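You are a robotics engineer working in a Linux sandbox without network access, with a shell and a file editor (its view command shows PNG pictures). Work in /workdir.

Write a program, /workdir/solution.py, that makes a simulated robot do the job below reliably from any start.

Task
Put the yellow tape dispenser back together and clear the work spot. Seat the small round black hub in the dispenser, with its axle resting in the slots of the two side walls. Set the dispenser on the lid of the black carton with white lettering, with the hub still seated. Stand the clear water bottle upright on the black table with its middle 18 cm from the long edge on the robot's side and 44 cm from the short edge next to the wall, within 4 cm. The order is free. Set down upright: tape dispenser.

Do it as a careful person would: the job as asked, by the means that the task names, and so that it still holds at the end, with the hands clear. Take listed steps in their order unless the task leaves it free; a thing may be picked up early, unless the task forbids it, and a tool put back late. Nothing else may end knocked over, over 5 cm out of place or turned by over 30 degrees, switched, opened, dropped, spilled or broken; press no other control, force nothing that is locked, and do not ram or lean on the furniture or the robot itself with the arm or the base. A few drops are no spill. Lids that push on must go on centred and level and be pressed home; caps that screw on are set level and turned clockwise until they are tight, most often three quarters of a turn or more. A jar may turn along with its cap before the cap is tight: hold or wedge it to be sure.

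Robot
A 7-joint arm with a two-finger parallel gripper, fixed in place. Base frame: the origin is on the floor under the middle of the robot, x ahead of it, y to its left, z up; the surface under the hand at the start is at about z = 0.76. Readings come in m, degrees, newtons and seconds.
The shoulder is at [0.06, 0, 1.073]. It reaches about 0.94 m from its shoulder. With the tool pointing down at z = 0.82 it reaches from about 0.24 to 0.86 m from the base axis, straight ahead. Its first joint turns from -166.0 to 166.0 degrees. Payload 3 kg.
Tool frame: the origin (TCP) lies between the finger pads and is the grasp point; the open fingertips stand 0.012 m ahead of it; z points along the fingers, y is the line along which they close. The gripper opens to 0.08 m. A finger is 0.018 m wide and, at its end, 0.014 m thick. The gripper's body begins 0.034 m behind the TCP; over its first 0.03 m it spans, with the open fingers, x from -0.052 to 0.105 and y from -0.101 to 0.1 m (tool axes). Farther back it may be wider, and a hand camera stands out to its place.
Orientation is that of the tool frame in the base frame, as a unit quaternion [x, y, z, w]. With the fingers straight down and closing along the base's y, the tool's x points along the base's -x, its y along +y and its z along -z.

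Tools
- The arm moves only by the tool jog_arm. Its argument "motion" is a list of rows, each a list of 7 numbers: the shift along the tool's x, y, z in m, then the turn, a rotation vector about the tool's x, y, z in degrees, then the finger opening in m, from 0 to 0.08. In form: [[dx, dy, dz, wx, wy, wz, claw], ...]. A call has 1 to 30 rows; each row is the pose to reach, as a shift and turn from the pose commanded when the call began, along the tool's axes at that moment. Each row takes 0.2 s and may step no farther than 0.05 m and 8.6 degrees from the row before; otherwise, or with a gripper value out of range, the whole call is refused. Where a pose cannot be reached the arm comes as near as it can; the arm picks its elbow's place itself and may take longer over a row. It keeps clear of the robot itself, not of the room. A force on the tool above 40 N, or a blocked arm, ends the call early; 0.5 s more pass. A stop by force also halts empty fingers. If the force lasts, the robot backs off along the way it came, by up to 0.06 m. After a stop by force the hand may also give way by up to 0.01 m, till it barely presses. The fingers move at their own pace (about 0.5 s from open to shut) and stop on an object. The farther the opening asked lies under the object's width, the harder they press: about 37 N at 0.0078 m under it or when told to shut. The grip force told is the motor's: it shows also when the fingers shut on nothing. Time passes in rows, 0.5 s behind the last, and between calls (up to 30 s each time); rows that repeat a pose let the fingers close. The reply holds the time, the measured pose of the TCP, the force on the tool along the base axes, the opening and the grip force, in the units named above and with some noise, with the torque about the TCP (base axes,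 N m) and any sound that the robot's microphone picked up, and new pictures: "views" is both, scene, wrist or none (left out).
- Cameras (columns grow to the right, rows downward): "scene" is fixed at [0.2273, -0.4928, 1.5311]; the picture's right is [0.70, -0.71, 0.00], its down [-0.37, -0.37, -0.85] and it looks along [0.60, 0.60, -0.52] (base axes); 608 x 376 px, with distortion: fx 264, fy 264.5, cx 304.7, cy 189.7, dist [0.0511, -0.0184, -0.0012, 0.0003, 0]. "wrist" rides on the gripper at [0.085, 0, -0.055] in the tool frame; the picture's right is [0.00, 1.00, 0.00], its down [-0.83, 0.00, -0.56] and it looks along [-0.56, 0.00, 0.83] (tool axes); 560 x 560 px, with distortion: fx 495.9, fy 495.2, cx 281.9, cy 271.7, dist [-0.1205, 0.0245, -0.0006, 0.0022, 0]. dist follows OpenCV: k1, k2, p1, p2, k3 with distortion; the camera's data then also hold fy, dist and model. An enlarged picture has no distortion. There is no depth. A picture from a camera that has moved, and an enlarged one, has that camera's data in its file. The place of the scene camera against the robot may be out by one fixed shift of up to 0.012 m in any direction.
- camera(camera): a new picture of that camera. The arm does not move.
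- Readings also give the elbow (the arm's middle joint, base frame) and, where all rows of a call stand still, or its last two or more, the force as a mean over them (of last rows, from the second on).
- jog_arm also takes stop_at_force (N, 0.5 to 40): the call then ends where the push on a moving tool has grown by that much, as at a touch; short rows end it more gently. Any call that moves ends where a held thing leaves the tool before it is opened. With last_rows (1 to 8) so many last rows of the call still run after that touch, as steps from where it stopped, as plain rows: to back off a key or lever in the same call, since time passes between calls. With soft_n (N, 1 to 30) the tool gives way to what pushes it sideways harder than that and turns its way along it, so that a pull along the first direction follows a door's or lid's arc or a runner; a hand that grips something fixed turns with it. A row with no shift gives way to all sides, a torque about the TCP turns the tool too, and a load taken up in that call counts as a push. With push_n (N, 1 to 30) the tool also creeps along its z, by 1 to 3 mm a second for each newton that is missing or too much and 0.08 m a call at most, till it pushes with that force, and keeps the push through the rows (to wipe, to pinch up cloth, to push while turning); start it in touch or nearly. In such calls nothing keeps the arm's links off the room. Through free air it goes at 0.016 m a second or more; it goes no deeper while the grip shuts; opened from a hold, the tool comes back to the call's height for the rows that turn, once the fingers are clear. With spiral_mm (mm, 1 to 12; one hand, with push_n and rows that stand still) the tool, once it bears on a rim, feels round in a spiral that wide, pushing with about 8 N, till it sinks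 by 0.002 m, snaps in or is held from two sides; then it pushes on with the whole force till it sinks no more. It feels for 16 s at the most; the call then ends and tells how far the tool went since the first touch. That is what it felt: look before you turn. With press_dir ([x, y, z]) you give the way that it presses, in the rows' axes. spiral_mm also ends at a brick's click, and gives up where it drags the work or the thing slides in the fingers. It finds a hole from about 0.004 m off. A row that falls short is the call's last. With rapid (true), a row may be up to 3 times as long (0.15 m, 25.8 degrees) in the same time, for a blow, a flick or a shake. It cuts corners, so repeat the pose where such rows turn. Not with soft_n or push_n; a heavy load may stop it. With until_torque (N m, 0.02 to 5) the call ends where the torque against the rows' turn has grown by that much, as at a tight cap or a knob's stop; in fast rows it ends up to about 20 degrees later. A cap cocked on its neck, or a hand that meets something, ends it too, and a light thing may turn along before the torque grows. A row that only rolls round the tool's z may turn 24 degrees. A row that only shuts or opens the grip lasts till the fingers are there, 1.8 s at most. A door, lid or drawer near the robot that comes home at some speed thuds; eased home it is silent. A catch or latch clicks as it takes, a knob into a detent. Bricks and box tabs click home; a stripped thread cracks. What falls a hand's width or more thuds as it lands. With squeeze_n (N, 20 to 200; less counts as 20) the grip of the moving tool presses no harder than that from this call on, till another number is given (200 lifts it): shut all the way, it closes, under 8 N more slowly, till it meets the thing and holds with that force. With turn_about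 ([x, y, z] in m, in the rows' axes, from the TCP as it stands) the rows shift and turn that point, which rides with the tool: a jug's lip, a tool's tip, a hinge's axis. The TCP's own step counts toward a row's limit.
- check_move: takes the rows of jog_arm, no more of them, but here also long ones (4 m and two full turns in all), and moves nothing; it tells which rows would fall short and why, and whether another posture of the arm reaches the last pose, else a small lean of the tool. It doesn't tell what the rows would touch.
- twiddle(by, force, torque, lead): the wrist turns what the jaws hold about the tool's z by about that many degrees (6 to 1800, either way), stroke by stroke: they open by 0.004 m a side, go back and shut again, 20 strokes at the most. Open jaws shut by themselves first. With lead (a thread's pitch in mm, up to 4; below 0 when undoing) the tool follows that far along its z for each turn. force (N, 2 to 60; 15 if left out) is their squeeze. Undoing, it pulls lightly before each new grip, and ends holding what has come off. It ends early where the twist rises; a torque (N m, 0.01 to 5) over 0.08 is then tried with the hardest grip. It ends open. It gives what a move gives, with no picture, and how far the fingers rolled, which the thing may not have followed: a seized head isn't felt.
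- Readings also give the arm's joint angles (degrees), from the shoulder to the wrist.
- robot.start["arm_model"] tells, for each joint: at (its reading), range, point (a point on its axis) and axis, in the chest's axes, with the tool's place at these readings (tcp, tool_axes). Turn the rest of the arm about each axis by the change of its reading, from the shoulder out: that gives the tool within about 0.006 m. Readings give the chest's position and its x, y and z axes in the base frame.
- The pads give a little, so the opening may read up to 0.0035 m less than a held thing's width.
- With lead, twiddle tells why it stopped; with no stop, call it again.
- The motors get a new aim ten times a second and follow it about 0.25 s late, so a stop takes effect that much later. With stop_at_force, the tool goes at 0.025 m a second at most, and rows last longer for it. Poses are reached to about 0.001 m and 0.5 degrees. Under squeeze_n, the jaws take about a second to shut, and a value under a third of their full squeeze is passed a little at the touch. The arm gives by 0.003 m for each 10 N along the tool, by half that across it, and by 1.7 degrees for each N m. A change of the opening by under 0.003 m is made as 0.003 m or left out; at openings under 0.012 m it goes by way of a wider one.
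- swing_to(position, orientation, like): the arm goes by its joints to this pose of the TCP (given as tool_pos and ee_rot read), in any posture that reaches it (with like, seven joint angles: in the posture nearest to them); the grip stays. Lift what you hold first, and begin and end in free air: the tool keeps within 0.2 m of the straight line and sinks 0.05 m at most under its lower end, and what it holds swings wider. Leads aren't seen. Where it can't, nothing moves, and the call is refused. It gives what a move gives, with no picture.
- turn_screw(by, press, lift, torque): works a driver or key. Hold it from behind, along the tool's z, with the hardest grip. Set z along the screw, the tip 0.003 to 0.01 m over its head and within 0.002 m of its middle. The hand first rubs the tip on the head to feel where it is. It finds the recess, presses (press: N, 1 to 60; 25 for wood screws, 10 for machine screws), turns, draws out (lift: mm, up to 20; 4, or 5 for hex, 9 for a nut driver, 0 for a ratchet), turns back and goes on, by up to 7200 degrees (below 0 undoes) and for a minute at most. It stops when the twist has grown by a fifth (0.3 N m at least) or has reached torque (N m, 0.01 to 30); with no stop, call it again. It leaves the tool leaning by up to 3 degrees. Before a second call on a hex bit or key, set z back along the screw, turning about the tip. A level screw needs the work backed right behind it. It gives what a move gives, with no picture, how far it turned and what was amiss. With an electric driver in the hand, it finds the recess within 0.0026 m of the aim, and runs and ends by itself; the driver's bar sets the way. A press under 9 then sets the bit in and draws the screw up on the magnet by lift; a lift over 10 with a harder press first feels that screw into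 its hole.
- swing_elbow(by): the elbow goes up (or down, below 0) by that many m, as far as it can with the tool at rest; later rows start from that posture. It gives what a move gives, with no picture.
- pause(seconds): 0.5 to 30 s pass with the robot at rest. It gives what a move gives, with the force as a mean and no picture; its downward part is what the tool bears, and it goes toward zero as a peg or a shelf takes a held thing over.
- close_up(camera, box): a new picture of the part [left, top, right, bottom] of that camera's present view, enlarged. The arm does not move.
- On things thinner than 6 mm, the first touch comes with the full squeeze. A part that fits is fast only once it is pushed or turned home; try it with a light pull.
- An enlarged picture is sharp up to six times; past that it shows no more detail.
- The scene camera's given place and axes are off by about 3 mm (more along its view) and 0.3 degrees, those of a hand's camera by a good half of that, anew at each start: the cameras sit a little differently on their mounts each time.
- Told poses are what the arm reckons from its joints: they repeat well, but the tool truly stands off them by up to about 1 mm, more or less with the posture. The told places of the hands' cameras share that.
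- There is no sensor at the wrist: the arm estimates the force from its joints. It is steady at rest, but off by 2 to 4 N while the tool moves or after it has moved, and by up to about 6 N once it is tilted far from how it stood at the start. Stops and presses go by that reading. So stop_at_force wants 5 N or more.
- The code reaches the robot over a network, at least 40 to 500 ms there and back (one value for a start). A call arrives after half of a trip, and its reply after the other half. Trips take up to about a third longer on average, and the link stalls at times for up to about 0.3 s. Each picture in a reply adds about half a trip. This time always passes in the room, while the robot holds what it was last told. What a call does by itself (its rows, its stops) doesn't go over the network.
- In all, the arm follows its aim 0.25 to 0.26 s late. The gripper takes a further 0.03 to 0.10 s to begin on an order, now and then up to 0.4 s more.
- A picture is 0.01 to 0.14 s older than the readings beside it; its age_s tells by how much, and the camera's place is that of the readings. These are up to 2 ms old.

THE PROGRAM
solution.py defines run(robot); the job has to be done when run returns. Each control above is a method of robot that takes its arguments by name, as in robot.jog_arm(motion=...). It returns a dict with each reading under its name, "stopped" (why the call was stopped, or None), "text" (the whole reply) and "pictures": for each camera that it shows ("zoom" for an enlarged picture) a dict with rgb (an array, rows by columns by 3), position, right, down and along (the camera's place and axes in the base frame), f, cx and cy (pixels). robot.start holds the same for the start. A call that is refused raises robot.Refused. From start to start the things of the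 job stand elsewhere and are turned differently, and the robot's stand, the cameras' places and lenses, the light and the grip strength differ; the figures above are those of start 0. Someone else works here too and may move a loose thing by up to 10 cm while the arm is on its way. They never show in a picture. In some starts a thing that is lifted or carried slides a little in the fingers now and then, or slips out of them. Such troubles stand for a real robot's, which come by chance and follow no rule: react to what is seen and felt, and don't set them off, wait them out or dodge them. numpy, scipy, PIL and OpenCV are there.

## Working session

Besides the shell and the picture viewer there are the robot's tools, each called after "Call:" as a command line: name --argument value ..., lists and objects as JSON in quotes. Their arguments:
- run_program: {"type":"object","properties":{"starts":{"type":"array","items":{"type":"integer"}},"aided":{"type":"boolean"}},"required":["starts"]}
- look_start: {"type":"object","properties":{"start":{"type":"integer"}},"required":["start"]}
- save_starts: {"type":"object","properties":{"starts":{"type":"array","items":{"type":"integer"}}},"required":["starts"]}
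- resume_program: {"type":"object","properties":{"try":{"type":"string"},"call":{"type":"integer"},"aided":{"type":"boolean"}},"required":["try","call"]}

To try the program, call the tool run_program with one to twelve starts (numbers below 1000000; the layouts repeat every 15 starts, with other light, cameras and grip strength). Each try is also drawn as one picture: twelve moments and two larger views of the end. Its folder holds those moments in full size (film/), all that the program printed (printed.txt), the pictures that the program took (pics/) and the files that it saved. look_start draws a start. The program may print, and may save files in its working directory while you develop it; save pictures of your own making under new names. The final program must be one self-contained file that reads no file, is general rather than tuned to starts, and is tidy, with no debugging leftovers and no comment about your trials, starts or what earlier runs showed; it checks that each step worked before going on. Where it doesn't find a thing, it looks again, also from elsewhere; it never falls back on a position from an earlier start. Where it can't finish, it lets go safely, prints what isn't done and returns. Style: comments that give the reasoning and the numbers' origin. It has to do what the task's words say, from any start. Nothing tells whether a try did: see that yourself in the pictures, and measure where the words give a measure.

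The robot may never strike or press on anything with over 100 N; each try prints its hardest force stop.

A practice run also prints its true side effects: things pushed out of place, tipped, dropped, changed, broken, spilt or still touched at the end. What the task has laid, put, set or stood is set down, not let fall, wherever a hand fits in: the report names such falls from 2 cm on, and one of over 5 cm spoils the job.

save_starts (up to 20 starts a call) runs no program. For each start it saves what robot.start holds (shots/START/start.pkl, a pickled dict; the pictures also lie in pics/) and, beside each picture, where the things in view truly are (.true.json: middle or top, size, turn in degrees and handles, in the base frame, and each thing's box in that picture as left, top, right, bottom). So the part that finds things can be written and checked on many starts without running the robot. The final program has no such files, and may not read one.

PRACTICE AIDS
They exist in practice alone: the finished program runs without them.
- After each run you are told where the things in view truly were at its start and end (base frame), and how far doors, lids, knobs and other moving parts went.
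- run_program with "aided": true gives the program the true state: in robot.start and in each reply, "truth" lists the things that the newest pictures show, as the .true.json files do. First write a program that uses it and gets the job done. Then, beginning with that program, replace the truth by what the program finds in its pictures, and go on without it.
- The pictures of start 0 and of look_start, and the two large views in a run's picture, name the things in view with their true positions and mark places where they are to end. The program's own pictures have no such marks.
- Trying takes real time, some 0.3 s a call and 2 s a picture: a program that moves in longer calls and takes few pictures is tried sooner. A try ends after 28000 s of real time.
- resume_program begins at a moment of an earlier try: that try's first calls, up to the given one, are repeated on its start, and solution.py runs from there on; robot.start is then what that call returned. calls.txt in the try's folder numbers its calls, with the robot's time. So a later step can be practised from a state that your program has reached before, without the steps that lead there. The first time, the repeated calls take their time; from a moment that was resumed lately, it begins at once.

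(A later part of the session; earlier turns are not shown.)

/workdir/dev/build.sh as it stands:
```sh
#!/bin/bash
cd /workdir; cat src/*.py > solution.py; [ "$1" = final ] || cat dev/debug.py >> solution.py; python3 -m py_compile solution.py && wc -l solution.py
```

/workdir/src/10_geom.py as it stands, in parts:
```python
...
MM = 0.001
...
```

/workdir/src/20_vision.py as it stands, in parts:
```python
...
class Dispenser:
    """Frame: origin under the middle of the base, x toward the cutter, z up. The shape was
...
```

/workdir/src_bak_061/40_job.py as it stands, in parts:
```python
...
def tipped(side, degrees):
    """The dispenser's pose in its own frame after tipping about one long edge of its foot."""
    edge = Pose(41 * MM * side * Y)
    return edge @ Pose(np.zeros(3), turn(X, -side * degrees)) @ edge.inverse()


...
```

```bash
cd /workdir; sed -n 1,400p src/40_job.py
```

```text
# ---------------------------------------------------------------- grips and carries

def width_grip(lean, roll=0):
    """The tool in the dispenser's frame, across both walls, the camera over the hub's end. The sides
    taper, so the pads bear with their lowest corners. Those have to lie over the centre of weight, 12 mm
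    ahead of the middle, and low, so that the dispenser may slide without being lost. The table holds
    the lowest grips that leave the hand about 3 mm from a seated hub and from the cutter (felt out)."""
    leans, along, up = np.transpose([(-30, 14, 63), (-20, 16, 63), (0, 19, 52), (12, 11.5, 51), (16, 8.3, 51),
                                     (20, 5, 53), (24, 3.5, 58), (28, 3, 64)])
    at = MM * np.array([np.interp(lean, leans, along), 0, np.interp(lean, leans, up)])
    return Pose(at, turn(X, roll) @ turn(Y, lean) @ axes_from(-Z, -X))


def wall_grip(side, lean, camera):
    """The tool in the dispenser's frame, pinching one wall of the empty well, with the camera over
    the hub's end (-1) or over the cutter (1), which it clears only when it leans back."""
    return Pose(MM * np.array([4, 22 * side, 70]), turn(Y, lean) @ axes_from(-Z, camera * X))


# The hub is taken across its diameter, 58 degrees off its axle: steep enough to clear the table
# when it lies, and upright enough to clear the walls when it is seated. This is the hub in the tool.
HUB_IN_HAND = Pose(6 * MM * Z, axes_from(turn(Y, 180 - 58) @ Z, Y))
# One that lies level is so low that the hand clears the table only at 45 degrees, and 8 mm farther up the rim.
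LEVEL_HUB_IN_HAND = Pose(MM * np.array([-4, 0, 12.5]), axes_from(turn(Y, 180 - 45) @ Z, Y))


def insertion(dispenser, side, held):
    """The tool pose that puts the held hub on its seat, with the hand on that side of the dispenser."""
    axle = side * dispenser.y
    seated = Pose(dispenser(Dispenser.SEAT), axes_from(axle, np.cross(axle, Z)))
    return seated @ Pose(held.at, axes_from(held.z, Y)).inverse()


def cap_grip(lean):
    """The tool in the bottle's frame, across the cap and a little low on it."""
    return Pose(-2 * MM * Z, turn(Y, lean) @ axes_from(-Z, X))


def backed(tool, distance):
    return tool.shifted(-distance * tool.z)


# Balls (x, y, z, radius) round the things, with room for them to sag or slide a little in the fingers.
BALLS = {"hub": MM * np.array([(0, 0, 0, 44)]),
         "dispenser": MM * np.array([(u, 0, 42, 62) for u in (-60, -20, 20, 60)]),
         "bottle": MM * np.array([(0, 0, z, 45) for z in (-198, -152, -107, -62)])}
LID_LIFT = 0.04     # how high the dispenser passes over the lid's edge


def carry_paths(start, goal, height):
    """Ways for a thing from above start to above goal at this height: straight or bowed, turning the
    short or the long way round, the plainest first. A tilt at either end fades along the way."""
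    first, last = (Rotation.from_matrix(turn(Z, -bearing(pose.x)) @ pose.axes).as_rotvec() for pose in (start, goal))
    short = (bearing(goal.x) - bearing(start.x) + 180) % 360 - 180
    way = (goal.at - start.at) * [1, 1, 0]
    aside = np.cross(Z, unit(way))
    for bow in (0, 0.07, -0.07, 0.14, -0.14):
        for yaw in (short, short - np.copysign(360, short)):
            shares = np.linspace(0, 1, 2 + int(max(np.linalg.norm(way) / 0.05, abs(yaw) / 12)))
            yield [Pose(np.r_[start.at[:2], height] + share * way + bow * np.sin(np.pi * share) * aside,
                        turn(Z, bearing(start.x) + share * yaw)
                        @ Rotation.from_rotvec(first + share * (last - first)).as_matrix()) for share in shares]


def margin_on(lid, dispenser):
    """How far the dispenser's foot stays inside the lid's edges."""
    return (Lid.HALF - np.abs(lid.local(dispenser(Dispenser.FOOT))[:, :2])).min()


def refit(model, picture, pose):
    """The pose made exact in a close picture; None if the thing is no longer about there."""
    found, share, _ = fit(model, pose, [picture], slack(xy=4 * MM, z=0.3 * MM, yaw=2), (8, 5, 3, 2, 1))
    return found if share > 0.55 and found.near(pose, 0.012, 5) else None


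def refit_dispenser(picture, pose):
    """From just above, its ends are out of view, so its place along its length stays as it was."""
    found = refit(Dispenser, picture, pose)
    return found and found.shifted((pose.at - found.at) @ found.x * found.x)


def refit_hub(picture, pose):
    hide_dispenser(picture)
    return match_hub(picture, [pose], shifts_within(18, 18, 0), slack(xy=3 * MM, z=MM, tilt=2, yaw=2), 0.65)


# ---------------------------------------------------------------- the job

class Job:
    def __init__(self, robot):
        self.room = Room()
        self.arm = Arm(robot, self.room)
        self.overview = []
        self.edge = self.bottle_goal = self.lid = self.places_on_lid = self.bare = None
        self.dispenser = self.hub = self.bottle = None      # as last seen
        self.wall_end = None        # the table's end at the wall, along the near edge
        self.hub_taken = False
        self.held = None            # what the hand holds: its name and its pose in the tool
        self.way_back = None        # the tool's poses from where that was taken
        self.regrips = 0            # how often a sliding load has been put back for a new grip
        self.fallen = set()         # things that have slipped out and not been set down since

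    # ------------------------------------------------------------ looking

    def sweep(self, tilt, spot=lambda pictures: None, turned=0):
        """Pictures from high up, round the robot, until spot finds something in them."""
        azimuths = np.arange(-70, 71, 35) + turned
        pictures = []
        for azimuth in azimuths if self.arm.joints[0] < 0 else azimuths[::-1]:
            eye = np.r_[SHOULDER[:2], 1.43] + 0.29 * heading(azimuth)
            self.arm.travel(view_of(eye, azimuth, tilt, 0))
            pictures.append(self.arm.look())
            found = spot(pictures[-1:])
            if found is not None:
                return found
        self.overview = pictures if tilt < 30 else self.overview

    def search(self, what, spot, tilts=(22, 45)):
        """Looks all round, then again from in between."""
        for turned in (0, -17):
            for tilt in tilts:
                found = self.sweep(tilt, spot, turned)
                if found is not None:
                    return found
        raise Setback(f"{what} is not to be seen")

    def survey(self):
        """Finds the table's edges, the wall, the bucket and the carton, and roughly the loose things."""
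        for turned in (0, -17):
            self.sweep(22, turned=turned)
            self.edge = spot_near_edge(self.overview)
            end = self.edge and spot_wall_end(self.overview, self.edge)
            if end:
                break
        else:
            raise Setback("the table's edges are not to be seen")
        side = np.sign(end)
        self.room.put("wall", self.edge @ Pose([0, end + side * 1.05, 3]), half=(9, 1))
        bucket = spot_bucket(self.overview)
        if bucket is not None:
            self.room.put("bucket", Pose(np.r_[bucket[:2], BUCKET_RIM + 0.015]), radius=BUCKET_RADIUS + 0.005)
            self.room.put("knob", Pose(np.r_[bucket[:2], BUCKET_TOP]), radius=0.03)
        # The bucket hides most of the short edge, so its corner is measured from above.
        corner = self.arm.view(self.edge([0, end - side * 0.06, 0]), 0.65, bearing(side * self.edge.y), 15)
        self.wall_end = spot_wall_end([corner], self.edge) or end
        self.bottle_goal = self.edge([BOTTLE_GOAL[0], self.wall_end - side * BOTTLE_GOAL[1], 0])
        self.bare = bare_ground(self.overview)
        self.keep("dispenser", spot_dispenser(self.overview, [Pose(TABLE_Z * Z)]))
        self.keep("bottle", spot_bottle(self.overview))
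        self.find_lid()

    def keep(self, name, pose):
        """Notes where a thing is, and puts a block round it for the arm to keep clear of."""
        setattr(self, name, pose)
        if pose is None:
            return None
        if name == "dispenser":
            self.room.put(name, Pose(pose(0.055 * Z) + 0.055 * Z, turn(Z, bearing(pose.x))), half=(0.106, 0.041))
        elif name == "hub":
            self.room.put(name, Pose(pose.at + Hub.RADIUS * Z), radius=0.04)
        else:
            foot = pose(-Bottle.TO_FOOT * Z)
            top = np.r_[(pose.at + foot)[:2] / 2, max(pose.at[2] + 0.008, foot[2] + Bottle.RADIUS)]
            self.room.put(name, Pose(top, turn(Z, bearing(pose.z))),
                          half=(np.linalg.norm((pose.at - foot)[:2]) / 2, 0), radius=Bottle.RADIUS)
        return pose

    def find_lid(self):
        for _ in range(2):
            rough = self.lid or self.search("the carton", spot_lid, (45, 22))
            self.room.put("carton", rough, half=Lid.HALF)
            self.lid = spot_lid([self.arm.view(rough.at, 0.45, tilt=45)])
            if self.lid:
                self.room.put("carton", self.lid, half=Lid.HALF)
                self.places_on_lid = self.rate_places_on_lid()
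                return self.lid
        raise Setback("the carton's lid is not recognised")

    def on_table(self, points, margin):
        across, along, _ = self.edge.local(points).T
        return ((across > margin) & (across < TABLE_WIDTH - margin)
                & ((self.wall_end - along) * np.sign(self.wall_end) > margin))

    def surface_under(self, point):
        over_lid = (np.abs(self.lid.local(point)[:2]) < Lid.HALF).all() and point[2] > self.lid.at[2] - 0.02
        return self.lid.at[2] if over_lid else TABLE_Z

    def find(self, name, spot, view):
        """Looks closely where the thing was, or else all round, until a view aimed at it shows it."""
        for _ in range(4):
            rough = self.keep(name, getattr(self, name) or self.search(f"the {name}", spot))
            found = self.keep(name, spot([view(rough)]))
            if found and np.linalg.norm(found.at - rough.at) < 0.05:
                return found
        raise Setback(f"the {name} is not recognised")

    def find_dispenser(self):
        """Seen in part, a standing dispenser can pass for a toppled one, so that is tried last,
        and only once something has gone wrong."""
        standing = [Pose(TABLE_Z * Z), Pose(self.lid.at[2] * Z)]
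        toppled = [standing[0] @ tipped(side, Dispenser.TOPPLED) for side in (1, -1) if self.arm.setbacks]

        def spot(pictures):
            pose = spot_dispenser(pictures, standing) or spot_dispenser(pictures, toppled)
            if pose and self.on_table(pose.at, 0):
                sole = pose(Dispenser.FOOT)[:, 2].min()
                return pose if abs(self.surface_under(pose.at + Z) - sole) < 0.01 else None

        return self.find("dispenser", spot, lambda pose: self.arm.view(pose(Dispenser.MIDDLE), 0.36, tilt=30))

    def find_bottle(self):
        def view(pose):
            band = pose(-Bottle.TO_BAND * Z)
            return self.arm.view(pose.at, 0.33) if pose.z[2] > 0.5 else self.arm.view(band, 0.45, tilt=10)

        return self.find("bottle", spot_bottle, view)

    def find_hub(self):
        """Looks closely where the hub was, then at the dark discs on the table. One that has been
        dropped may stand on its rim, and then shows its circles only to a slanting view."""
        def places():
            if self.hub is not None:
                yield np.r_[self.hub.at[:2], TABLE_Z + Hub.LYING_HEIGHT], int(self.hub_taken)
            for turned, roundness in [(None, 0), (0, 1), (-17, 0)][self.hub_taken:]:
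                if turned is not None:
                    self.sweep(22, turned=turned)
                discs = dark_discs(self.overview, SHOULDER + 0.3 * self.edge.x, 0.85, roundness)
                discs = discs[self.on_table(discs, 0.02) & (np.linalg.norm(discs - SHOULDER, axis=1) < 0.97)]
                yield from product(discs[:3 + roundness], [roundness])

        def sightings(place, roundness):
            picture = self.arm.view(place, 0.3, tilt=15)
            discs = dark_discs([picture], place, 0.2, roundness)[:3]
            yield from (spot_lying_hub(picture, disc) for disc in discs)
            for disc, azimuth in product(discs[:1] if self.hub_taken else (), (0, 60, -60)):
                picture = self.arm.view(disc, 0.28, bearing(disc - SHOULDER) + azimuth, 50)
                yield spot_standing_hub(picture, disc) or spot_lying_hub(picture, disc)

        for place, roundness in places():
            for hub in filter(None, sightings(place, roundness)):
                return self.keep("hub", hub)
        raise Setback("the hub is not to be seen")

    def calibrate(self):
        """The camera sits a few millimetres off its told place, more than the hub's play in the
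        fingers or in the slots. Seen from four sides, the hub's sharp circles tell by how much."""
        hub = self.find_hub()
        outward = bearing(hub.at - SHOULDER)
        pictures = [self.arm.view(hub.at, distance, outward + azimuth, tilt)
                    for azimuth, tilt, distance in ((-60, 35, 0.2), (20, 10, 0.18), (100, 35, 0.24), (175, 20, 0.18))]
        singles = [spot_lying_hub(picture, hub.at) for picture in pictures]
        if not all(singles):
            raise Setback("the hub is no longer where it was")
        # The single fits differ by the mount's error; solving for it first brings all circles within reach.
        rows = np.vstack([np.c_[np.eye(3), -picture.tool.axes] for picture in pictures])
        first = np.linalg.lstsq(np.vstack([rows, 0.1 * np.eye(6)[3:]]),
                                np.r_[np.ravel([single.at for single in singles]), np.zeros(3)], rcond=None)[0]
        for picture in pictures:
            picture.correct(np.r_[first[3:], 0, 0, 0])
        guess = Pose(np.r_[first[:2], TABLE_Z + Hub.LYING_HEIGHT], singles[0].axes)
        hub, share, mount = fit(RINGED_FACE, guess, pictures, slack(xy=5 * MM, z=0.05 * MM, tilt=3),
                                (2, 1.5, 1.5, 1, 1, 0.6, 0.6), slack(3 * MM, 3 * MM, 0.2, 0.2))
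        mount[:3] += first[3:]
        if share < 0.7 or np.linalg.norm(mount[:3]) > 9 * MM:
            raise Setback("the views of the hub don't agree")
        self.arm.mount_error = self.arm.mount_error + mount
        self.keep("hub", hub)

    def views_over_walls(self):
        """Up to four tool poses, well apart, that show a seated hub's face over a wall; the squarest and
        roomiest first. From more than 50 degrees aside, the hub's height could not be told."""
        rated, views = [], []
        for side, aside, tilt, distance in product((0, 180), range(-50, 51, 10), (50, 62, 72), (0.3, 0.24)):
            tool = view_of(self.dispenser(Dispenser.SEAT), bearing(self.dispenser.y) + side + aside, tilt, distance)
            joints, cost = self.room.reach(tool)
            gap = 0 if joints is None else self.room.clearance(joints)[0]
            if gap > 0.02 and tool.at[2] > TABLE_Z + 0.2:
                rated.append((cost + (aside / 40) ** 2 + tilt / 12 - 15 * distance - 10 * min(gap, 0.1), tool))
        for _, tool in sorted(rated, key=lambda pair: pair[0]):
            if not any(tool.near(view, 0.07, 180) for view in views):
                views.append(tool)
        return views[:4]

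    def find_hub_in_dispenser(self):
        """The hub's pose in the dispenser's frame, or None."""
        for tool in self.views_over_walls():
            self.arm.travel(tool)
            picture = self.arm.look()
            dispenser, share, _ = fit(Dispenser, self.dispenser, [picture], slack(xy=0.01, z=MM, yaw=5), (6, 4, 2, 1))
            if share < 0.5:
                raise Setback("the dispenser is no longer where it was")
            hub = spot_hub_in(picture, dispenser)
            if hub:
                self.hub = hub
                self.room.blocks.pop("hub", None)
                return dispenser.inverse() @ hub
        return None

    # ------------------------------------------------------------ taking and setting down

    def approach(self, name, grip, refit, opening=OPEN):
        """Brings the open hand to the grip on a thing, measuring its pose again on the way in.
        grip gives the tool's pose for the thing's, refit the thing's pose in a picture, or None."""
        pose = getattr(self, name)
        self.arm.spread(opening)
        self.arm.travel(backed(grip(pose), 0.09))
        for distance in (0.09, 0.045):
            self.arm.glide(backed(grip(pose), distance))
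            pose = refit(self.arm.look(), pose)
            if pose is None:
                raise Setback(f"the {name} is no longer where it was")
        self.arm.settle(backed(grip(pose), 0.04))
        if self.arm.feel(grip(pose), 10, near=4 * MM) and not self.arm.tool.near(grip(pose), 4 * MM, 3):
            raise Setback(f"the fingers touched something on their way to the {name}")
        return pose

    def lift(self, name, pose, height):
        """Lifts the thing that the fingers have closed on. From now on it goes with the arm."""
        in_tool = self.arm.tool.inverse() @ pose
        self.held, self.way_back = (name, in_tool), [self.arm.tool]
        self.arm.load = np.c_[in_tool(BALLS[name][:, :3]), BALLS[name][:, 3]]
        self.room.blocks.pop(name, None)
        self.arm.glide(self.arm.tool.shifted(height * Z), step=0.012)

    def plan_carry(self, name, start, goal, grip, lifts):
        """The first path, as poses of the tool, that the arm can follow in one posture with itself and
        the thing clear of the room; None if there is none. To keep the way short, the dispenser's climb is spread,
        if it can be, over the stretch that stays 10 cm off everything: so far a loose thing may have been moved."""
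        joints, _ = self.room.reach(start @ grip, [name])
        if joints is None:
            return None
        climb = max(goal.at[2] - start.at[2], 0)
        for path in (path for lift in lifts for path in carry_paths(start, goal, start.at[2] + climb + lift)):
            centres = np.array([pose(BALLS[name][:, :3]) for pose in path])
            high, low = ((self.room.distance(centres - below * Z, [name, "table"]) - BALLS[name][:, 3]).min(1)
                         for below in (0, climb))
            if high.min() < min(0, high[0], high[-1]):
                continue
            for stretch in sorted({np.argmin(low > 0.1) if name == "dispenser" else 0, 0}, reverse=True):
                belows = np.r_[np.linspace(climb, 0, stretch), np.zeros(len(path))]
                tools = [pose.shifted(-below * Z) @ grip for pose, below in zip(path, belows)]
                tools[:1] = between(start @ grip, tools[0], 0.06, 10)
                if self.room.follow([*tools, goal @ grip], [name], joints) < 6:
                    return tools
        return None

    def sunk(self):
        """How far the load has slid down in the fingers: the dispenser narrows by 0.32 mm for each mm."""
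        return max(self.arm.load_width - self.arm.gap, 0) / 0.32

    def convey(self, path):
        """Goes along the path in short legs, higher by as much as the load has sunk, and feels after
        each how it sits. If it slides while the start is still nearer than the end, a new grip is safer;
        where new grips have not helped, it goes on as long as a good part of the pads still bears."""
        for first in range(0, len(path), 2):
            if self.way_back:
                if self.sunk() > (8 if self.regrips < 3 else 20) * MM and first < len(path) / 2:
                    self.regrips += 1
                    raise Setback(f"the {self.held[0]} slides in the fingers")
                self.way_back += path[first:first + 2]
            self.arm.glide(*(pose.shifted(self.sunk() * Z) for pose in path[first:first + 2]))

    def carry(self, name, grip, path, goal):
        self.lift(name, self.arm.tool @ grip.inverse(), 0.03)
        self.convey(path)
        if not self.lower(goal @ grip):
            raise Setback(f"the {name} did not come to rest at the height where it should")
        self.release()
        self.keep(name, goal)

    def lower(self, tool):
        """Lowers what is held; tells whether its weight was taken over about at this pose. The dispenser
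        weighs 10 N; for the light things the force is the least that the arm tells from its own noise."""
        tool = tool.shifted(self.sunk() * Z)
        self.arm.glide(tool.shifted(min(0.03, self.arm.tool.at[2] - tool.at[2]) * Z))
        self.arm.rest()
        touched = self.arm.feel(tool.shifted(-0.015 * Z), 14 if self.held[0] == "dispenser" else 6, near=0.021)
        return touched and self.arm.tool.at[2] < tool.at[2] + 0.025

    def release(self):
        """Opens by degrees, so that a thing that stands on an edge settles gently, and backs away."""
        if self.held:
            self.fallen.discard(self.held[0])
        self.held = None
        self.arm.spread(min(self.arm.gap + 0.024, OPEN))
        self.arm.glide(backed(self.arm.tool, 0.03), step=0.008)
        self.arm.glide(backed(self.arm.tool, 0.05))

    # ------------------------------------------------------------ the dispenser

    def insertion_side(self, dispenser, held=HUB_IN_HAND):
        """The side from which the hub is best put in, and the cost of that."""
        return min((max(self.room.reach(insertion(dispenser, side, held).shifted(shift), ["dispenser", "hub"])[1]
                        for shift in (0 * Z, 0.08 * Z, 0.13 * Z + 0.12 * side * dispenser.y)), side)
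                   for side in (1, -1))[::-1]

    def is_workable(self, dispenser):
        """Whether the hub can be put in here with ease, and the whole then be carried to the lid."""
        return (dispenser.at[2] < TABLE_Z + 0.01 and self.insertion_side(dispenser)[1] < 2.5
```

```bash
cd /workdir; sed -n 400,760p src/40_job.py
```

```text
        return (dispenser.at[2] < TABLE_Z + 0.01 and self.insertion_side(dispenser)[1] < 2.5
                and self.plan_to_lid(dispenser) is not None)

    def work_spots(self):
        """Other bare places at middle reach for the dispenser, its cutter toward the robot; the best first."""
        spots = []
        for radius, azimuth, yaw in product(np.arange(0.48, 0.69, 0.04), range(-90, 91, 4), (0, -20, 20)):
            pose = Pose(np.r_[SHOULDER[:2], TABLE_Z] + radius * heading(azimuth), turn(Z, azimuth + 180 + yaw))
            spine = pose(np.outer((-0.065, -0.02, 0.02, 0.065), X))
            bare = map_coordinates(self.bare, (spine - GROUND[0, 0]).T[:2] / CELL, order=1).min()
            room = self.room.distance(spine + 0.02 * Z, ["dispenser", "table"]).min()
            way = np.linalg.norm(pose.at - self.dispenser.at)
            if self.on_table(spine, 0.08).all() and room > 0.11 and bare > 0.02 and way > 0.03:
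                spots.append((60 * max(0.075 - bare, 0) + 10 * max(0.17 - room, 0) + 8 * abs(radius - 0.6)
                              + abs(yaw) / 60 + way, pose))
        return [pose for _, pose in sorted(spots, key=lambda pair: pair[0])]

    def dispenser_grips(self, empty):
        """Ways to take the dispenser, the easiest first, as (grip, wall side, tipping angle).
        Where it stands too far out for the hand to come down square on it, a slanting pinch on the
        near wall still reaches; the dispenser then tips toward the robot to meet the pads."""
        ways = [(abs(lean) / 40 + abs(roll) / 6, width_grip(lean, roll), 0, 0)
                for lean, roll in product((-28, -20, -10, 0, 12, 20, 26), (-4, 0, 4)) if empty or lean > 0]
        ways += [(1.5 + tip / 12 + abs(lean) / 25, wall_grip(side, lean, camera), side, tip)
                 for side, tip, lean, camera in product((1, -1), range(0, 36, 5), range(-38, 23, 12), (-1, 1))
                 if empty and (camera < 0 or lean < -20)]
        costs = [cost + max(self.room.reach(pose, ["dispenser"])[1] for pose in (tool, tool.shifted(0.07 * Z)))
                 for cost, *way in ways for tool in [self.dispenser @ self.entry(*way)]]
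        return [ways[k][1:] for k in np.argsort(costs)[:8] if np.isfinite(costs[k])]

    @staticmethod
    def entry(grip, side, tip):
        """The tool in the frame of the standing dispenser as the fingers begin to close. For a pinch it
        stands outward of the wall, so that the inner finger has room in the well."""
        if not side:
            return grip
        slant = turn(X, -side * tip)
        return Pose(grip.at + MM * np.array([0, -7 * side, 7]) + slant @ (MM * np.array([0, 14 * side, -4])),
                    slant @ grip.axes)

    def plan_to_work_spot(self, empty):
        grips = self.dispenser_grips(empty)
        for goal in filter(self.is_workable, self.work_spots()[:60]):
            for grip, side, tip in grips:
                path = self.plan_carry("dispenser", self.dispenser @ tipped(side, tip), goal, grip, (0.05, 0.09))
                if path:
                    return grip, side, tip, path, goal
        raise Setback("no way is found to bring the dispenser within easy reach")

    def bring_to_work_spot(self, empty):
        grip, side, tip, path, goal = self.plan_to_work_spot(empty)
        opening = 0.045 if side else OPEN
        start = self.approach("dispenser", lambda pose: pose @ self.entry(grip, side, tip), refit_dispenser, opening)
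        if side:
            poses = between(self.arm.tool, start @ tipped(side, tip) @ grip, 4 * MM, 5)
            self.arm.jog(poses, np.linspace(opening, 0.017, len(poses)), squeeze_n=200)
        self.arm.clasp(200, *((0.010, 0.021) if side else (0.060, 0.072)))
        self.carry("dispenser", grip, path, goal)

    def right_dispenser(self):
        """Rolls a toppled dispenser back onto its foot. The cutter's head is drawn along its arc and turns
        between the pads, while the hand keeps leaning away from the body."""
        side = -np.sign(self.dispenser.y[2])
        back_up = tipped(side, Dispenser.TOPPLED).inverse()
        heads = [tipped(side, tip)(MM * np.array([90, -8 * side, 100])) for tip in np.linspace(Dispenser.TOPPLED, 0, 25)]
        arcs = [[back_up @ Pose(head, turn(X, -side * lean) @ axes_from(-Z, camera * side * Y)) for head in heads]
                for lean, camera in ((30, -1), (20, -1), (40, -1), (20, 1))]
        costs = [max(self.room.reach(self.dispenser @ tool, ["dispenser"])[1] for tool in arc[::6]) for arc in arcs]
        spine = (self.dispenser @ back_up)(BALLS["dispenser"][:, :3])
        if np.isinf(min(costs)) or self.room.distance(spine, ["dispenser", "hub", "table"]).min() < 0.045:
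            raise Setback("there is no room to right the dispenser")
        arc = arcs[np.argmin(costs)]
        lying = self.approach("dispenser", lambda pose: pose @ arc[0], partial(refit, Dispenser))
        self.arm.clasp(20, 0.017, 0.036)
        self.arm.jog([lying @ tool for tool in arc])
        self.release()
        self.keep("dispenser", lying @ back_up)

    def rate_places_on_lid(self):
        """Poses for the dispenser on the lid with the grip that reaches them, the safest first. The
        carton bridges two pails, so the load stays within 55 mm of its middle across them. Where the
        lid is at the end of the arm's reach, the foot's near edge lands first, or the hand leans farther,
        which costs depth of grip."""
        outward = heading(bearing(self.lid.at - SHOULDER))
        grips = [width_grip(lean) for lean in (16, 20, 24, 28)]
        places = []
        for x, y, yaw in product(MM * np.arange(-90, 91, 10), MM * np.arange(-55, 56, 11), range(0, 360, 15)):
            flat = self.lid @ Pose([x, y, 0], turn(Z, yaw))
            margin = margin_on(self.lid, flat)
            for tip in (0, 4, 8, 12) if margin > 0.009 and flat.x @ outward < -0.4 else ():
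                pose = flat @ tipped(-np.sign(flat.y @ outward), tip)
                places += [(60 * max(0.035 - margin, 0) + 15 * abs(y) + tip / 12 + 220 * grip.at[2], pose, grip)
                           for grip in grips if within_span(pose.shifted(LID_LIFT * Z) @ grip)]
        rated = []
        for cost, pose, grip in sorted(places, key=lambda place: place[0]):
            if not rated or cost < min(rated)[0] + 0.3:
                cost += self.room.reach(pose.shifted(LID_LIFT * Z) @ grip, ["dispenser"])[1]
                rated.append((cost, len(rated), pose, grip))
        return [(pose, grip) for cost, _, pose, grip in sorted(rated)[:4] if np.isfinite(cost)]

    def plan_to_lid(self, start):
        for goal, grip in self.places_on_lid:
            if self.room.reach(start @ grip, ["dispenser"])[1] < 3:
                path = self.plan_carry("dispenser", start, goal, grip, [LID_LIFT])
                if path:
                    return grip, path, goal

    def bring_to_lid(self, grip, path, goal):
        self.approach("dispenser", lambda pose: pose @ grip, refit_dispenser)
        self.arm.clasp(200, 0.060, 0.072)
        self.carry("dispenser", grip, path, goal)

    # ------------------------------------------------------------ the hub

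    def hub_grip(self, skip):
        """The best grip on the hub from either face, as the hub's pose, turned to suit, and its pose in
        the tool; None if the hand has no room. The fingers have to enter the blocks named in skip."""
        def cost(tool):
            # Both fingers clear the table best when they close along a level line.
            return (8 * abs(tool.y[2]) + 3 * tool.z[2]
                    + self.room.reach(tool, skip)[1] + self.room.reach(backed(tool, 0.09))[1])

        turned = [self.hub @ Pose(np.zeros(3), turn(X, face) @ turn(Z, a))
                  for face, a in product((0, 180), range(0, 360, 10))]
        for held in (HUB_IN_HAND, LEVEL_HUB_IN_HAND):
            tools = [hub @ held.inverse() for hub in turned]
            costs = [cost(tool) if tool.z[2] < -0.3 else np.inf for tool in tools]
            if np.isfinite(min(costs)):
                return turned[np.argmin(costs)], held
        return None

    def take_hub(self, hub, held):
        self.hub = hub
        hub = self.approach("hub", lambda pose: pose @ held.inverse(), refit_hub)
        self.arm.clasp(25, 0.070, 0.0775)
        self.hub_taken = True
        self.lift("hub", hub, 0.08)

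    def hub_in_hand(self, picture):
        """The hub's pose in the tool's frame. Between flat pads it can slide, and turn about their normal."""
        _, last = self.held
        guesses = [picture.tool @ Pose(last.at, turn(Y, a) @ last.axes) for a in range(-20, 21, 5)]
        shifts = shifts_within(21, 0, 21) @ picture.tool.axes.T
        hub = match_hub(picture, guesses, shifts, slack(5 * MM, 5 * MM, 4, 4), 0.65)
        if hub is None:
            raise Setback("the hub is not seen in the fingers as it should be")
        self.held = "hub", picture.tool.inverse() @ hub
        return self.held[1]

    def aim_at_slots(self, side):
        """Measures the dispenser and the held hub in the posture of the insertion itself, so that
        the errors of arm and camera drop out. Gives the tool's pose with the hub on its seat."""
        pictures = []
        for shift in (0.13 * Z + 0.12 * side * self.dispenser.y, 0.085 * Z):
            tool = insertion(self.dispenser, side, self.held[1]).shifted(shift)
            self.arm.glide(tool) if self.arm.tool.near(tool, 0.2, 15) else self.arm.travel(tool)
            picture = self.arm.look()
            held = self.hub_in_hand(picture)
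            picture.paint(picture.hidden, (picture.tool @ held)(Hub.BODY))
            pictures.append(picture)
            if not self.keep("dispenser", refit(Dispenser, picture, self.dispenser)):
                raise Setback("the dispenser is no longer where it was")
        dispenser, _, _ = fit(Dispenser, self.dispenser, pictures, slack(xy=3 * MM, z=MM, yaw=1), (2, 1, 1))
        # Across the walls is the line of sight; by touch, the gap's middle lies 1.1 mm farther than it looks.
        return insertion(dispenser, side, held).shifted(-1.1 * MM * side * dispenser.y)

    def seat_hub(self):
        """The held hub has 1.3 mm of play across the walls and 2 mm along them. If it lands on a wall,
        14 mm or more above its seat, it is lifted and tried that much aside. Within 11.5 mm, the axle is
        inside the slots. Where the hub sits out of place along its axle, a slanting finger meets a wall
        sooner; the walls then guide it the rest of the way, and it is taken and set down once more."""
        side, _ = self.insertion_side(self.dispenser, self.held[1])
        for spread in (MM, 2 * MM):
            seated = self.aim_at_slots(side)
            out = abs(self.held[1].at @ self.held[1].z - HUB_IN_HAND.at @ HUB_IN_HAND.z)
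            height = 0.056      # with the drum just above the walls
            for along, across in ((0, 0), (0, 1.3), (0, -1.3), (2, 0), (-2, 0)):
                aim = seated.shifted(spread * (along * self.dispenser.x + across * self.dispenser.y))
                self.arm.settle(aim.shifted(height * Z))
                self.arm.feel(aim.shifted(-4 * MM * Z), 7, near=max(9 * MM, 2 * out))
                stop = self.arm.tool.at[2] - seated.at[2]
                if stop < max(11.5 * MM, 2 * out):
                    self.hub = self.arm.tool @ self.held[1]
                    self.release()
                    if stop > 15 * MM:
                        self.fallen.add("hub")
                    return
                height = max(stop + 6 * MM, 0.024)
                self.arm.glide(aim.shifted(height * Z), step=0.01)
            self.arm.glide(seated.shifted(0.085 * Z), step=0.015)
        raise Setback("the hub does not go down into the slots")

    # ------------------------------------------------------------ the bottle

    def plan_to_stand(self):
        """Start, grip, path and goal for the bottle, which may be left at any turn. A lying one is taken
        from above too. As its cap rises, it swings down between the pads until their friction holds it, about
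        24 degrees short of upright, so it is planned as hanging like that from the start."""
        def ranked(at, turns, grip):
            poses = [Pose(at, axes) for axes in turns]
            costs = [max(self.room.reach(tool, ["bottle"])[1] for tool in (pose @ grip, backed(pose @ grip, 0.09)))
                     for pose in poses]
            return [(costs[k], poses[k]) for k in np.argsort(costs)[:5] if np.isfinite(costs[k])]

        upright = [turn(Z, yaw) for yaw in range(0, 360, 15)]
        hanging = [turn(Z, bearing(self.bottle.z)) @ turn(Y, 24) @ turn(Z, yaw) for yaw in (0, 180)]
        plans = []
        for lean in (-35, -20, -10, 0, 10, 20, 35):
            grip = cap_grip(lean)
            pairs = product(ranked(self.bottle.at, upright if self.bottle.z[2] > 0.5 else hanging, grip),
                            ranked(self.bottle_goal + Bottle.TO_FOOT * Z, upright, grip))
            plans += [(a + b + angle(start.x, goal.x) / 200 + abs(lean) / 60, start, grip, goal)
                      for (a, start), (b, goal) in pairs]
        for _, start, grip, goal in sorted(plans, key=lambda plan: plan[0])[:25]:
            path = self.plan_carry("bottle", start, goal, grip, [0.035])
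            if path:
                return start, grip, path, goal
        raise Setback("no way is found to carry the bottle")

    def move_bottle(self):
        """Carries it by the cap, which is stiff, and from which it hangs upright by itself."""
        start, grip, path, goal = self.plan_to_stand()
        self.approach("bottle", lambda pose: Pose(pose.at, start.axes) @ grip, partial(refit, Bottle))
        self.arm.clasp(20, 0.026, 0.035)
        self.carry("bottle", grip, path, goal)

    # ------------------------------------------------------------ the whole

    def prepare(self):
        if self.lid is None or self.bottle_goal is None:
            self.survey()
        self.calibrate()
        return True

    def work_on_dispenser(self):
        """Looks how dispenser and hub stand and does the next thing that is missing; True once nothing is."""
        dispenser = self.find_dispenser()
        if dispenser.z[2] < 0.5:
            self.right_dispenser()
            return False
        inside = self.find_hub_in_dispenser() if self.hub_taken else None
        if not inside or np.linalg.norm(inside.at - Dispenser.SEAT) > 6 * MM or "hub" in self.fallen:
            self.work_on_hub(inside)
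            return False
        on_lid = dispenser.at[2] > TABLE_Z + 0.01
        if on_lid and margin_on(self.lid, dispenser) > 0 and "dispenser" not in self.fallen:
            return True
        if not on_lid:
            self.find_lid()
        plan = self.plan_to_lid(dispenser)
        if plan:
            self.bring_to_lid(*plan)
        elif on_lid and margin_on(self.lid, dispenser) > -0.02:
            return True     # it stands firm, and the hand can't get at it to do better
        else:
            self.bring_to_work_spot(empty=False)
        return False

    def work_on_hub(self, inside):
        """Seats the hub, or first moves a dispenser that stands too far out or in the hand's way."""
        if not inside:
            self.find_hub()
        grip = self.hub_grip(["hub", "dispenser"] if inside else ["hub"])
        if grip is None and np.linalg.norm(self.hub.at - self.dispenser.at) > 0.25:
            raise Setback("the hand has no room to take the hub")
        if grip and (inside or self.is_workable(self.dispenser)):
            self.take_hub(*grip)
            self.seat_hub()
        else:
            self.bring_to_work_spot(empty=not inside)

    def work_on_bottle(self):
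        """The same for the bottle; half of the 4 cm allowed is left for the error of the table's edges."""
        bottle = self.find_bottle()
        off = np.linalg.norm((bottle.at - self.bottle_goal)[:2])
        if bottle.z[2] > 0.5 and off < 0.02 and "bottle" not in self.fallen:
            return True
        self.move_bottle()
        return False

    def recover(self):
        """Frees the hand. What it holds goes back the way it came, or, if that has failed too, is set
        down where it is. What it has lost is taken to lie under it, until a look tells more."""
        if self.held is None:
            if self.arm.opening == 0 or self.room.clearance(self.arm.joints)[0] < 0.015:
                self.release()
            return
        name, in_tool = self.held
        lost = self.arm.load_width is None
        if self.way_back and not lost:
            (origin, *path), self.way_back = self.way_back, None
            if path:
                self.convey(path[np.argmin([np.linalg.norm(pose.at - self.arm.tool.at) for pose in path])::-1])
            elif name == "hub":     # it has come by the joints, and may hang between the walls
                self.arm.glide(self.arm.tool.shifted(0.06 * Z), step=0.015)
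                self.arm.travel(origin.shifted(0.08 * Z))
            self.lower(origin)
        elif not lost:
            self.lower(self.landed(name, self.arm.tool @ in_tool) @ in_tool.inverse())
        self.keep(name, self.landed(name, self.arm.tool @ in_tool))
        self.release()
        if lost:
            self.fallen.add(name)

    def landed(self, name, pose):
        """The pose of a thing after it has sunk straight down onto the table or the lid."""
        body = {"hub": Hub.BODY, "dispenser": Dispenser.FOOT,
                "bottle": Bottle.RADIUS * ring(8) - Bottle.TO_FOOT * Z}[name]
        return pose.shifted((self.surface_under(pose.at) - pose(body)[:, 2].min()) * Z)

    def persist(self, work, attempts):
        """Calls work until it tells that all is done. After a setback the hand is freed first.
        The same setback four times in a row is taken to mean that the work can't be done."""
        troubles = []
        for attempt in range(attempts + 2):
            try:
                if troubles:
                    self.recover()
                if attempt >= attempts or len(troubles) >= 4 and len(set(troubles[-4:])) == 1:
                    break
                if work():
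                    return True
                troubles = []
            except Setback as setback:
                print("Setback:", setback)
                self.arm.setbacks += 1
                troubles.append(str(setback))
        return False

    def run(self):
        """The bottle comes last, since the elbow passes low over its goal on the way to the carton.
        It starts next to the carton, so after any trouble with it both are looked at once more."""
        dispenser_done = bottle_done = False
        for _ in range(2 if self.persist(self.prepare, 5) else 0):
            dispenser_done = self.persist(self.work_on_dispenser, 14)
            setbacks = self.arm.setbacks
            bottle_done = self.persist(self.work_on_bottle, 8)
            if self.arm.setbacks == setbacks:
                break
        if not dispenser_done:
            print("Not done: the dispenser does not stand on the lid with its hub seated.")
        if not bottle_done:
            print("Not done: the bottle does not stand at its place.")


def run(robot):
    Job(robot).run()
```

```bash
cd /workdir; python3 - <<'EOF'
p='src/40_job.py'
s=open(p).read()
old="""        heads = [tipped(side, tip)(MM * np.array([90, -8 * side, 100])) for tip in np.linspace(Dispenser.TOPPLED, 0, 25)]
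"""
new="""        cutter = MM * np.array([90, -8 * side, 100])
        heads = [tipped(side, tip)(cutter) for tip in np.linspace(Dispenser.TOPPLED, 0, 25)]
"""
assert old in s
open(p,'w').write(s.replace(old,new))
EOF
awk 'length>120{print FILENAME": "FNR": "length}' src/*.py; dev/build.sh final; cat dev/t19.py; cd dev; time OMP_NUM_THREADS=1 timeout 500 python3 t19.py 2>&1 | tail -70
```

```text
1676 solution.py
from side import *
from multiprocessing import Pool
D=dataset('/workdir/runs/04[1-8]_start*')
mount=np.r_[np.array([1.55,1.05,0.89])*MM,np.radians([-0.1,-0.11,-0.06])]
D+=[dict(png=f'/workdir/runs/047_start121/pics/{n}_wrist.png',mount=mount,disp=Pose([.635,-.291,.76],turn(Z,157)),true=None,said='EMPTY') for n in (135,138,142,153,157,160,171,174,178)]
def one(d):
    p,disp,share=prepared(d); h=spot_hub_in(p,disp)
    tag=d['png'].split('/')[3][:3]+'_'+d['png'].split('/')[3][9:]+'/'+d['png'].split('/')[-1][:-10]
    top=disp(Dispenser.SEAT+MM*grid((-12,0,12),[0],(20,26,32)).reshape(-1,3))
    free=p.sample(p.channel('light'),top)[1].mean()
    if h is None: return f'{tag} none free{free:.2f} {d["said"][:12]}'
    P,N=outline(RINGED_FACE,h,p); seen=p.edges(RINGED_FACE,P,N,0.6*MM)[2]
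    top=h.at+MM*grid((-12,0,12),[0],(14,22,30)).reshape(-1,3)@disp.axes.T
    return f'{tag} FOUND seen {seen.sum()} freeseat{free:.2f} free{p.sample(p.channel("light"),top)[1].mean():.2f} {((disp.inverse()@h).at*1e3).round()} {d["said"][:12]}'
with Pool(4) as P: R=P.map(one,D)
print(len(R))
F=[r for r in R if 'FOUND' in r]; F.sort(key=lambda r:int(r.split()[3])); print('\n'.join(F[:22])); print(sorted(float(r.split()[5][4:]) for r in F)[:20])
print('\n'.join(r for r in R if ' none' in r))
80
042_90/171 FOUND seen 87 freeseat1.00 free1.00 [-34.  -0.  74.] [-34.4   0.1
043_108/153 FOUND seen 89 freeseat1.00 free1.00 [-34.  -0.  74.] [-34.   -0.1
043_110/155 FOUND seen 89 freeseat1.00 free1.00 [-33.  -0.  74.] [-33.1  -0.1
043_106/138 FOUND seen 90 freeseat1.00 free1.00 [-33.  -0.  74.] [-33.3   0. 
043_115/141 FOUND seen 90 freeseat1.00 free1.00 [-34.   0.  74.] [-33.7   0. 
042_102/190 FOUND seen 91 freeseat1.00 free1.00 [-32.  -0.  75.] [-32.4  -0. 
042_96/133 FOUND seen 91 freeseat1.00 free1.00 [-33.   0.  75.] [-32.9   0.1
042_97/184 FOUND seen 91 freeseat1.00 free1.00 [-33.  -0.  74.] [-32.6   0.1
042_98/144 FOUND seen 91 freeseat1.00 free1.00 [-33.  -0.  74.] [-32.5   0.1
043_112/200 FOUND seen 91 freeseat1.00 free1.00 [-33.   0.  74.] [-33.2   0.1
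043_118/199 FOUND seen 91 freeseat1.00 free1.00 [-33.  -0.  74.] [-33.2  -0.2
042_100/138 FOUND seen 92 freeseat1.00 free1.00 [-33.  -0.  75.] [-33.1   0.1
042_101/138 FOUND seen 92 freeseat1.00 free1.00 [-34.  -0.  74.] [-33.6  -0.2
042_101/182 FOUND seen 92 freeseat1.00 free1.00 [-34.  -0.  74.] [-33.6   0. 
042_102/140 FOUND seen 92 freeseat1.00 free1.00 [-33.  -0.  74.] [-32.5   0. 
042_104/219 FOUND seen 92 freeseat1.00 free1.00 [-33.   0.  75.] [-33.4  -0.1
042_90/127 FOUND seen 92 freeseat1.00 free1.00 [-35.   0.  75.] [-35.1   0.1
042_91/127 FOUND seen 92 freeseat1.00 free1.00 [-33.   0.  75.] [-33.1   0.2
042_92/150 FOUND seen 92 freeseat1.00 free1.00 [-33.   0.  75.] [-32.9   0.1
042_93/145 FOUND seen 92 freeseat1.00 free1.00 [-32.  -0.  74.] [-32.3  -0.1
043_114/147 FOUND seen 92 freeseat1.00 free1.00 [-33.  -0.  74.] [-33.3  -0.4
048_124/251 FOUND seen 92 freeseat1.00 free1.00 [-32.   0.  74.] [-32.4  -0. 
[1.0, 1.0, 1.0, 1.0, 1.0, 1.0, 1.0, 1.0, 1.0, 1.0, 1.0, 1.0, 1.0, 1.0, 1.0, 1.0, 1.0, 1.0, 1.0, 1.0]
042_95/098 none free0.22 None
042_95/102 none free0.00 None
042_95/105 none free0.11 None
042_95/109 none free0.11 None
047_121/135 none free0.11 EMPTY
047_121/138 none free0.11 EMPTY
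047_121/142 none free0.00 EMPTY
047_121/153 none free0.22 EMPTY
047_121/157 none free0.11 EMPTY
047_121/160 none free0.00 EMPTY
047_121/171 none free0.22 EMPTY
047_121/174 none free0.11 EMPTY
047_121/178 none free0.00 EMPTY
real	0m4.880s
user	0m8.215s
sys	0m0.537s
```

```bash
cd /workdir; cp solution.py dev/solution_067_final.py; cp -r src src_bak_067; tail -5 solution.py
```

```text
            print("Not done: the bottle does not stand at its place.")


def run(robot):
    Job(robot).run()
```

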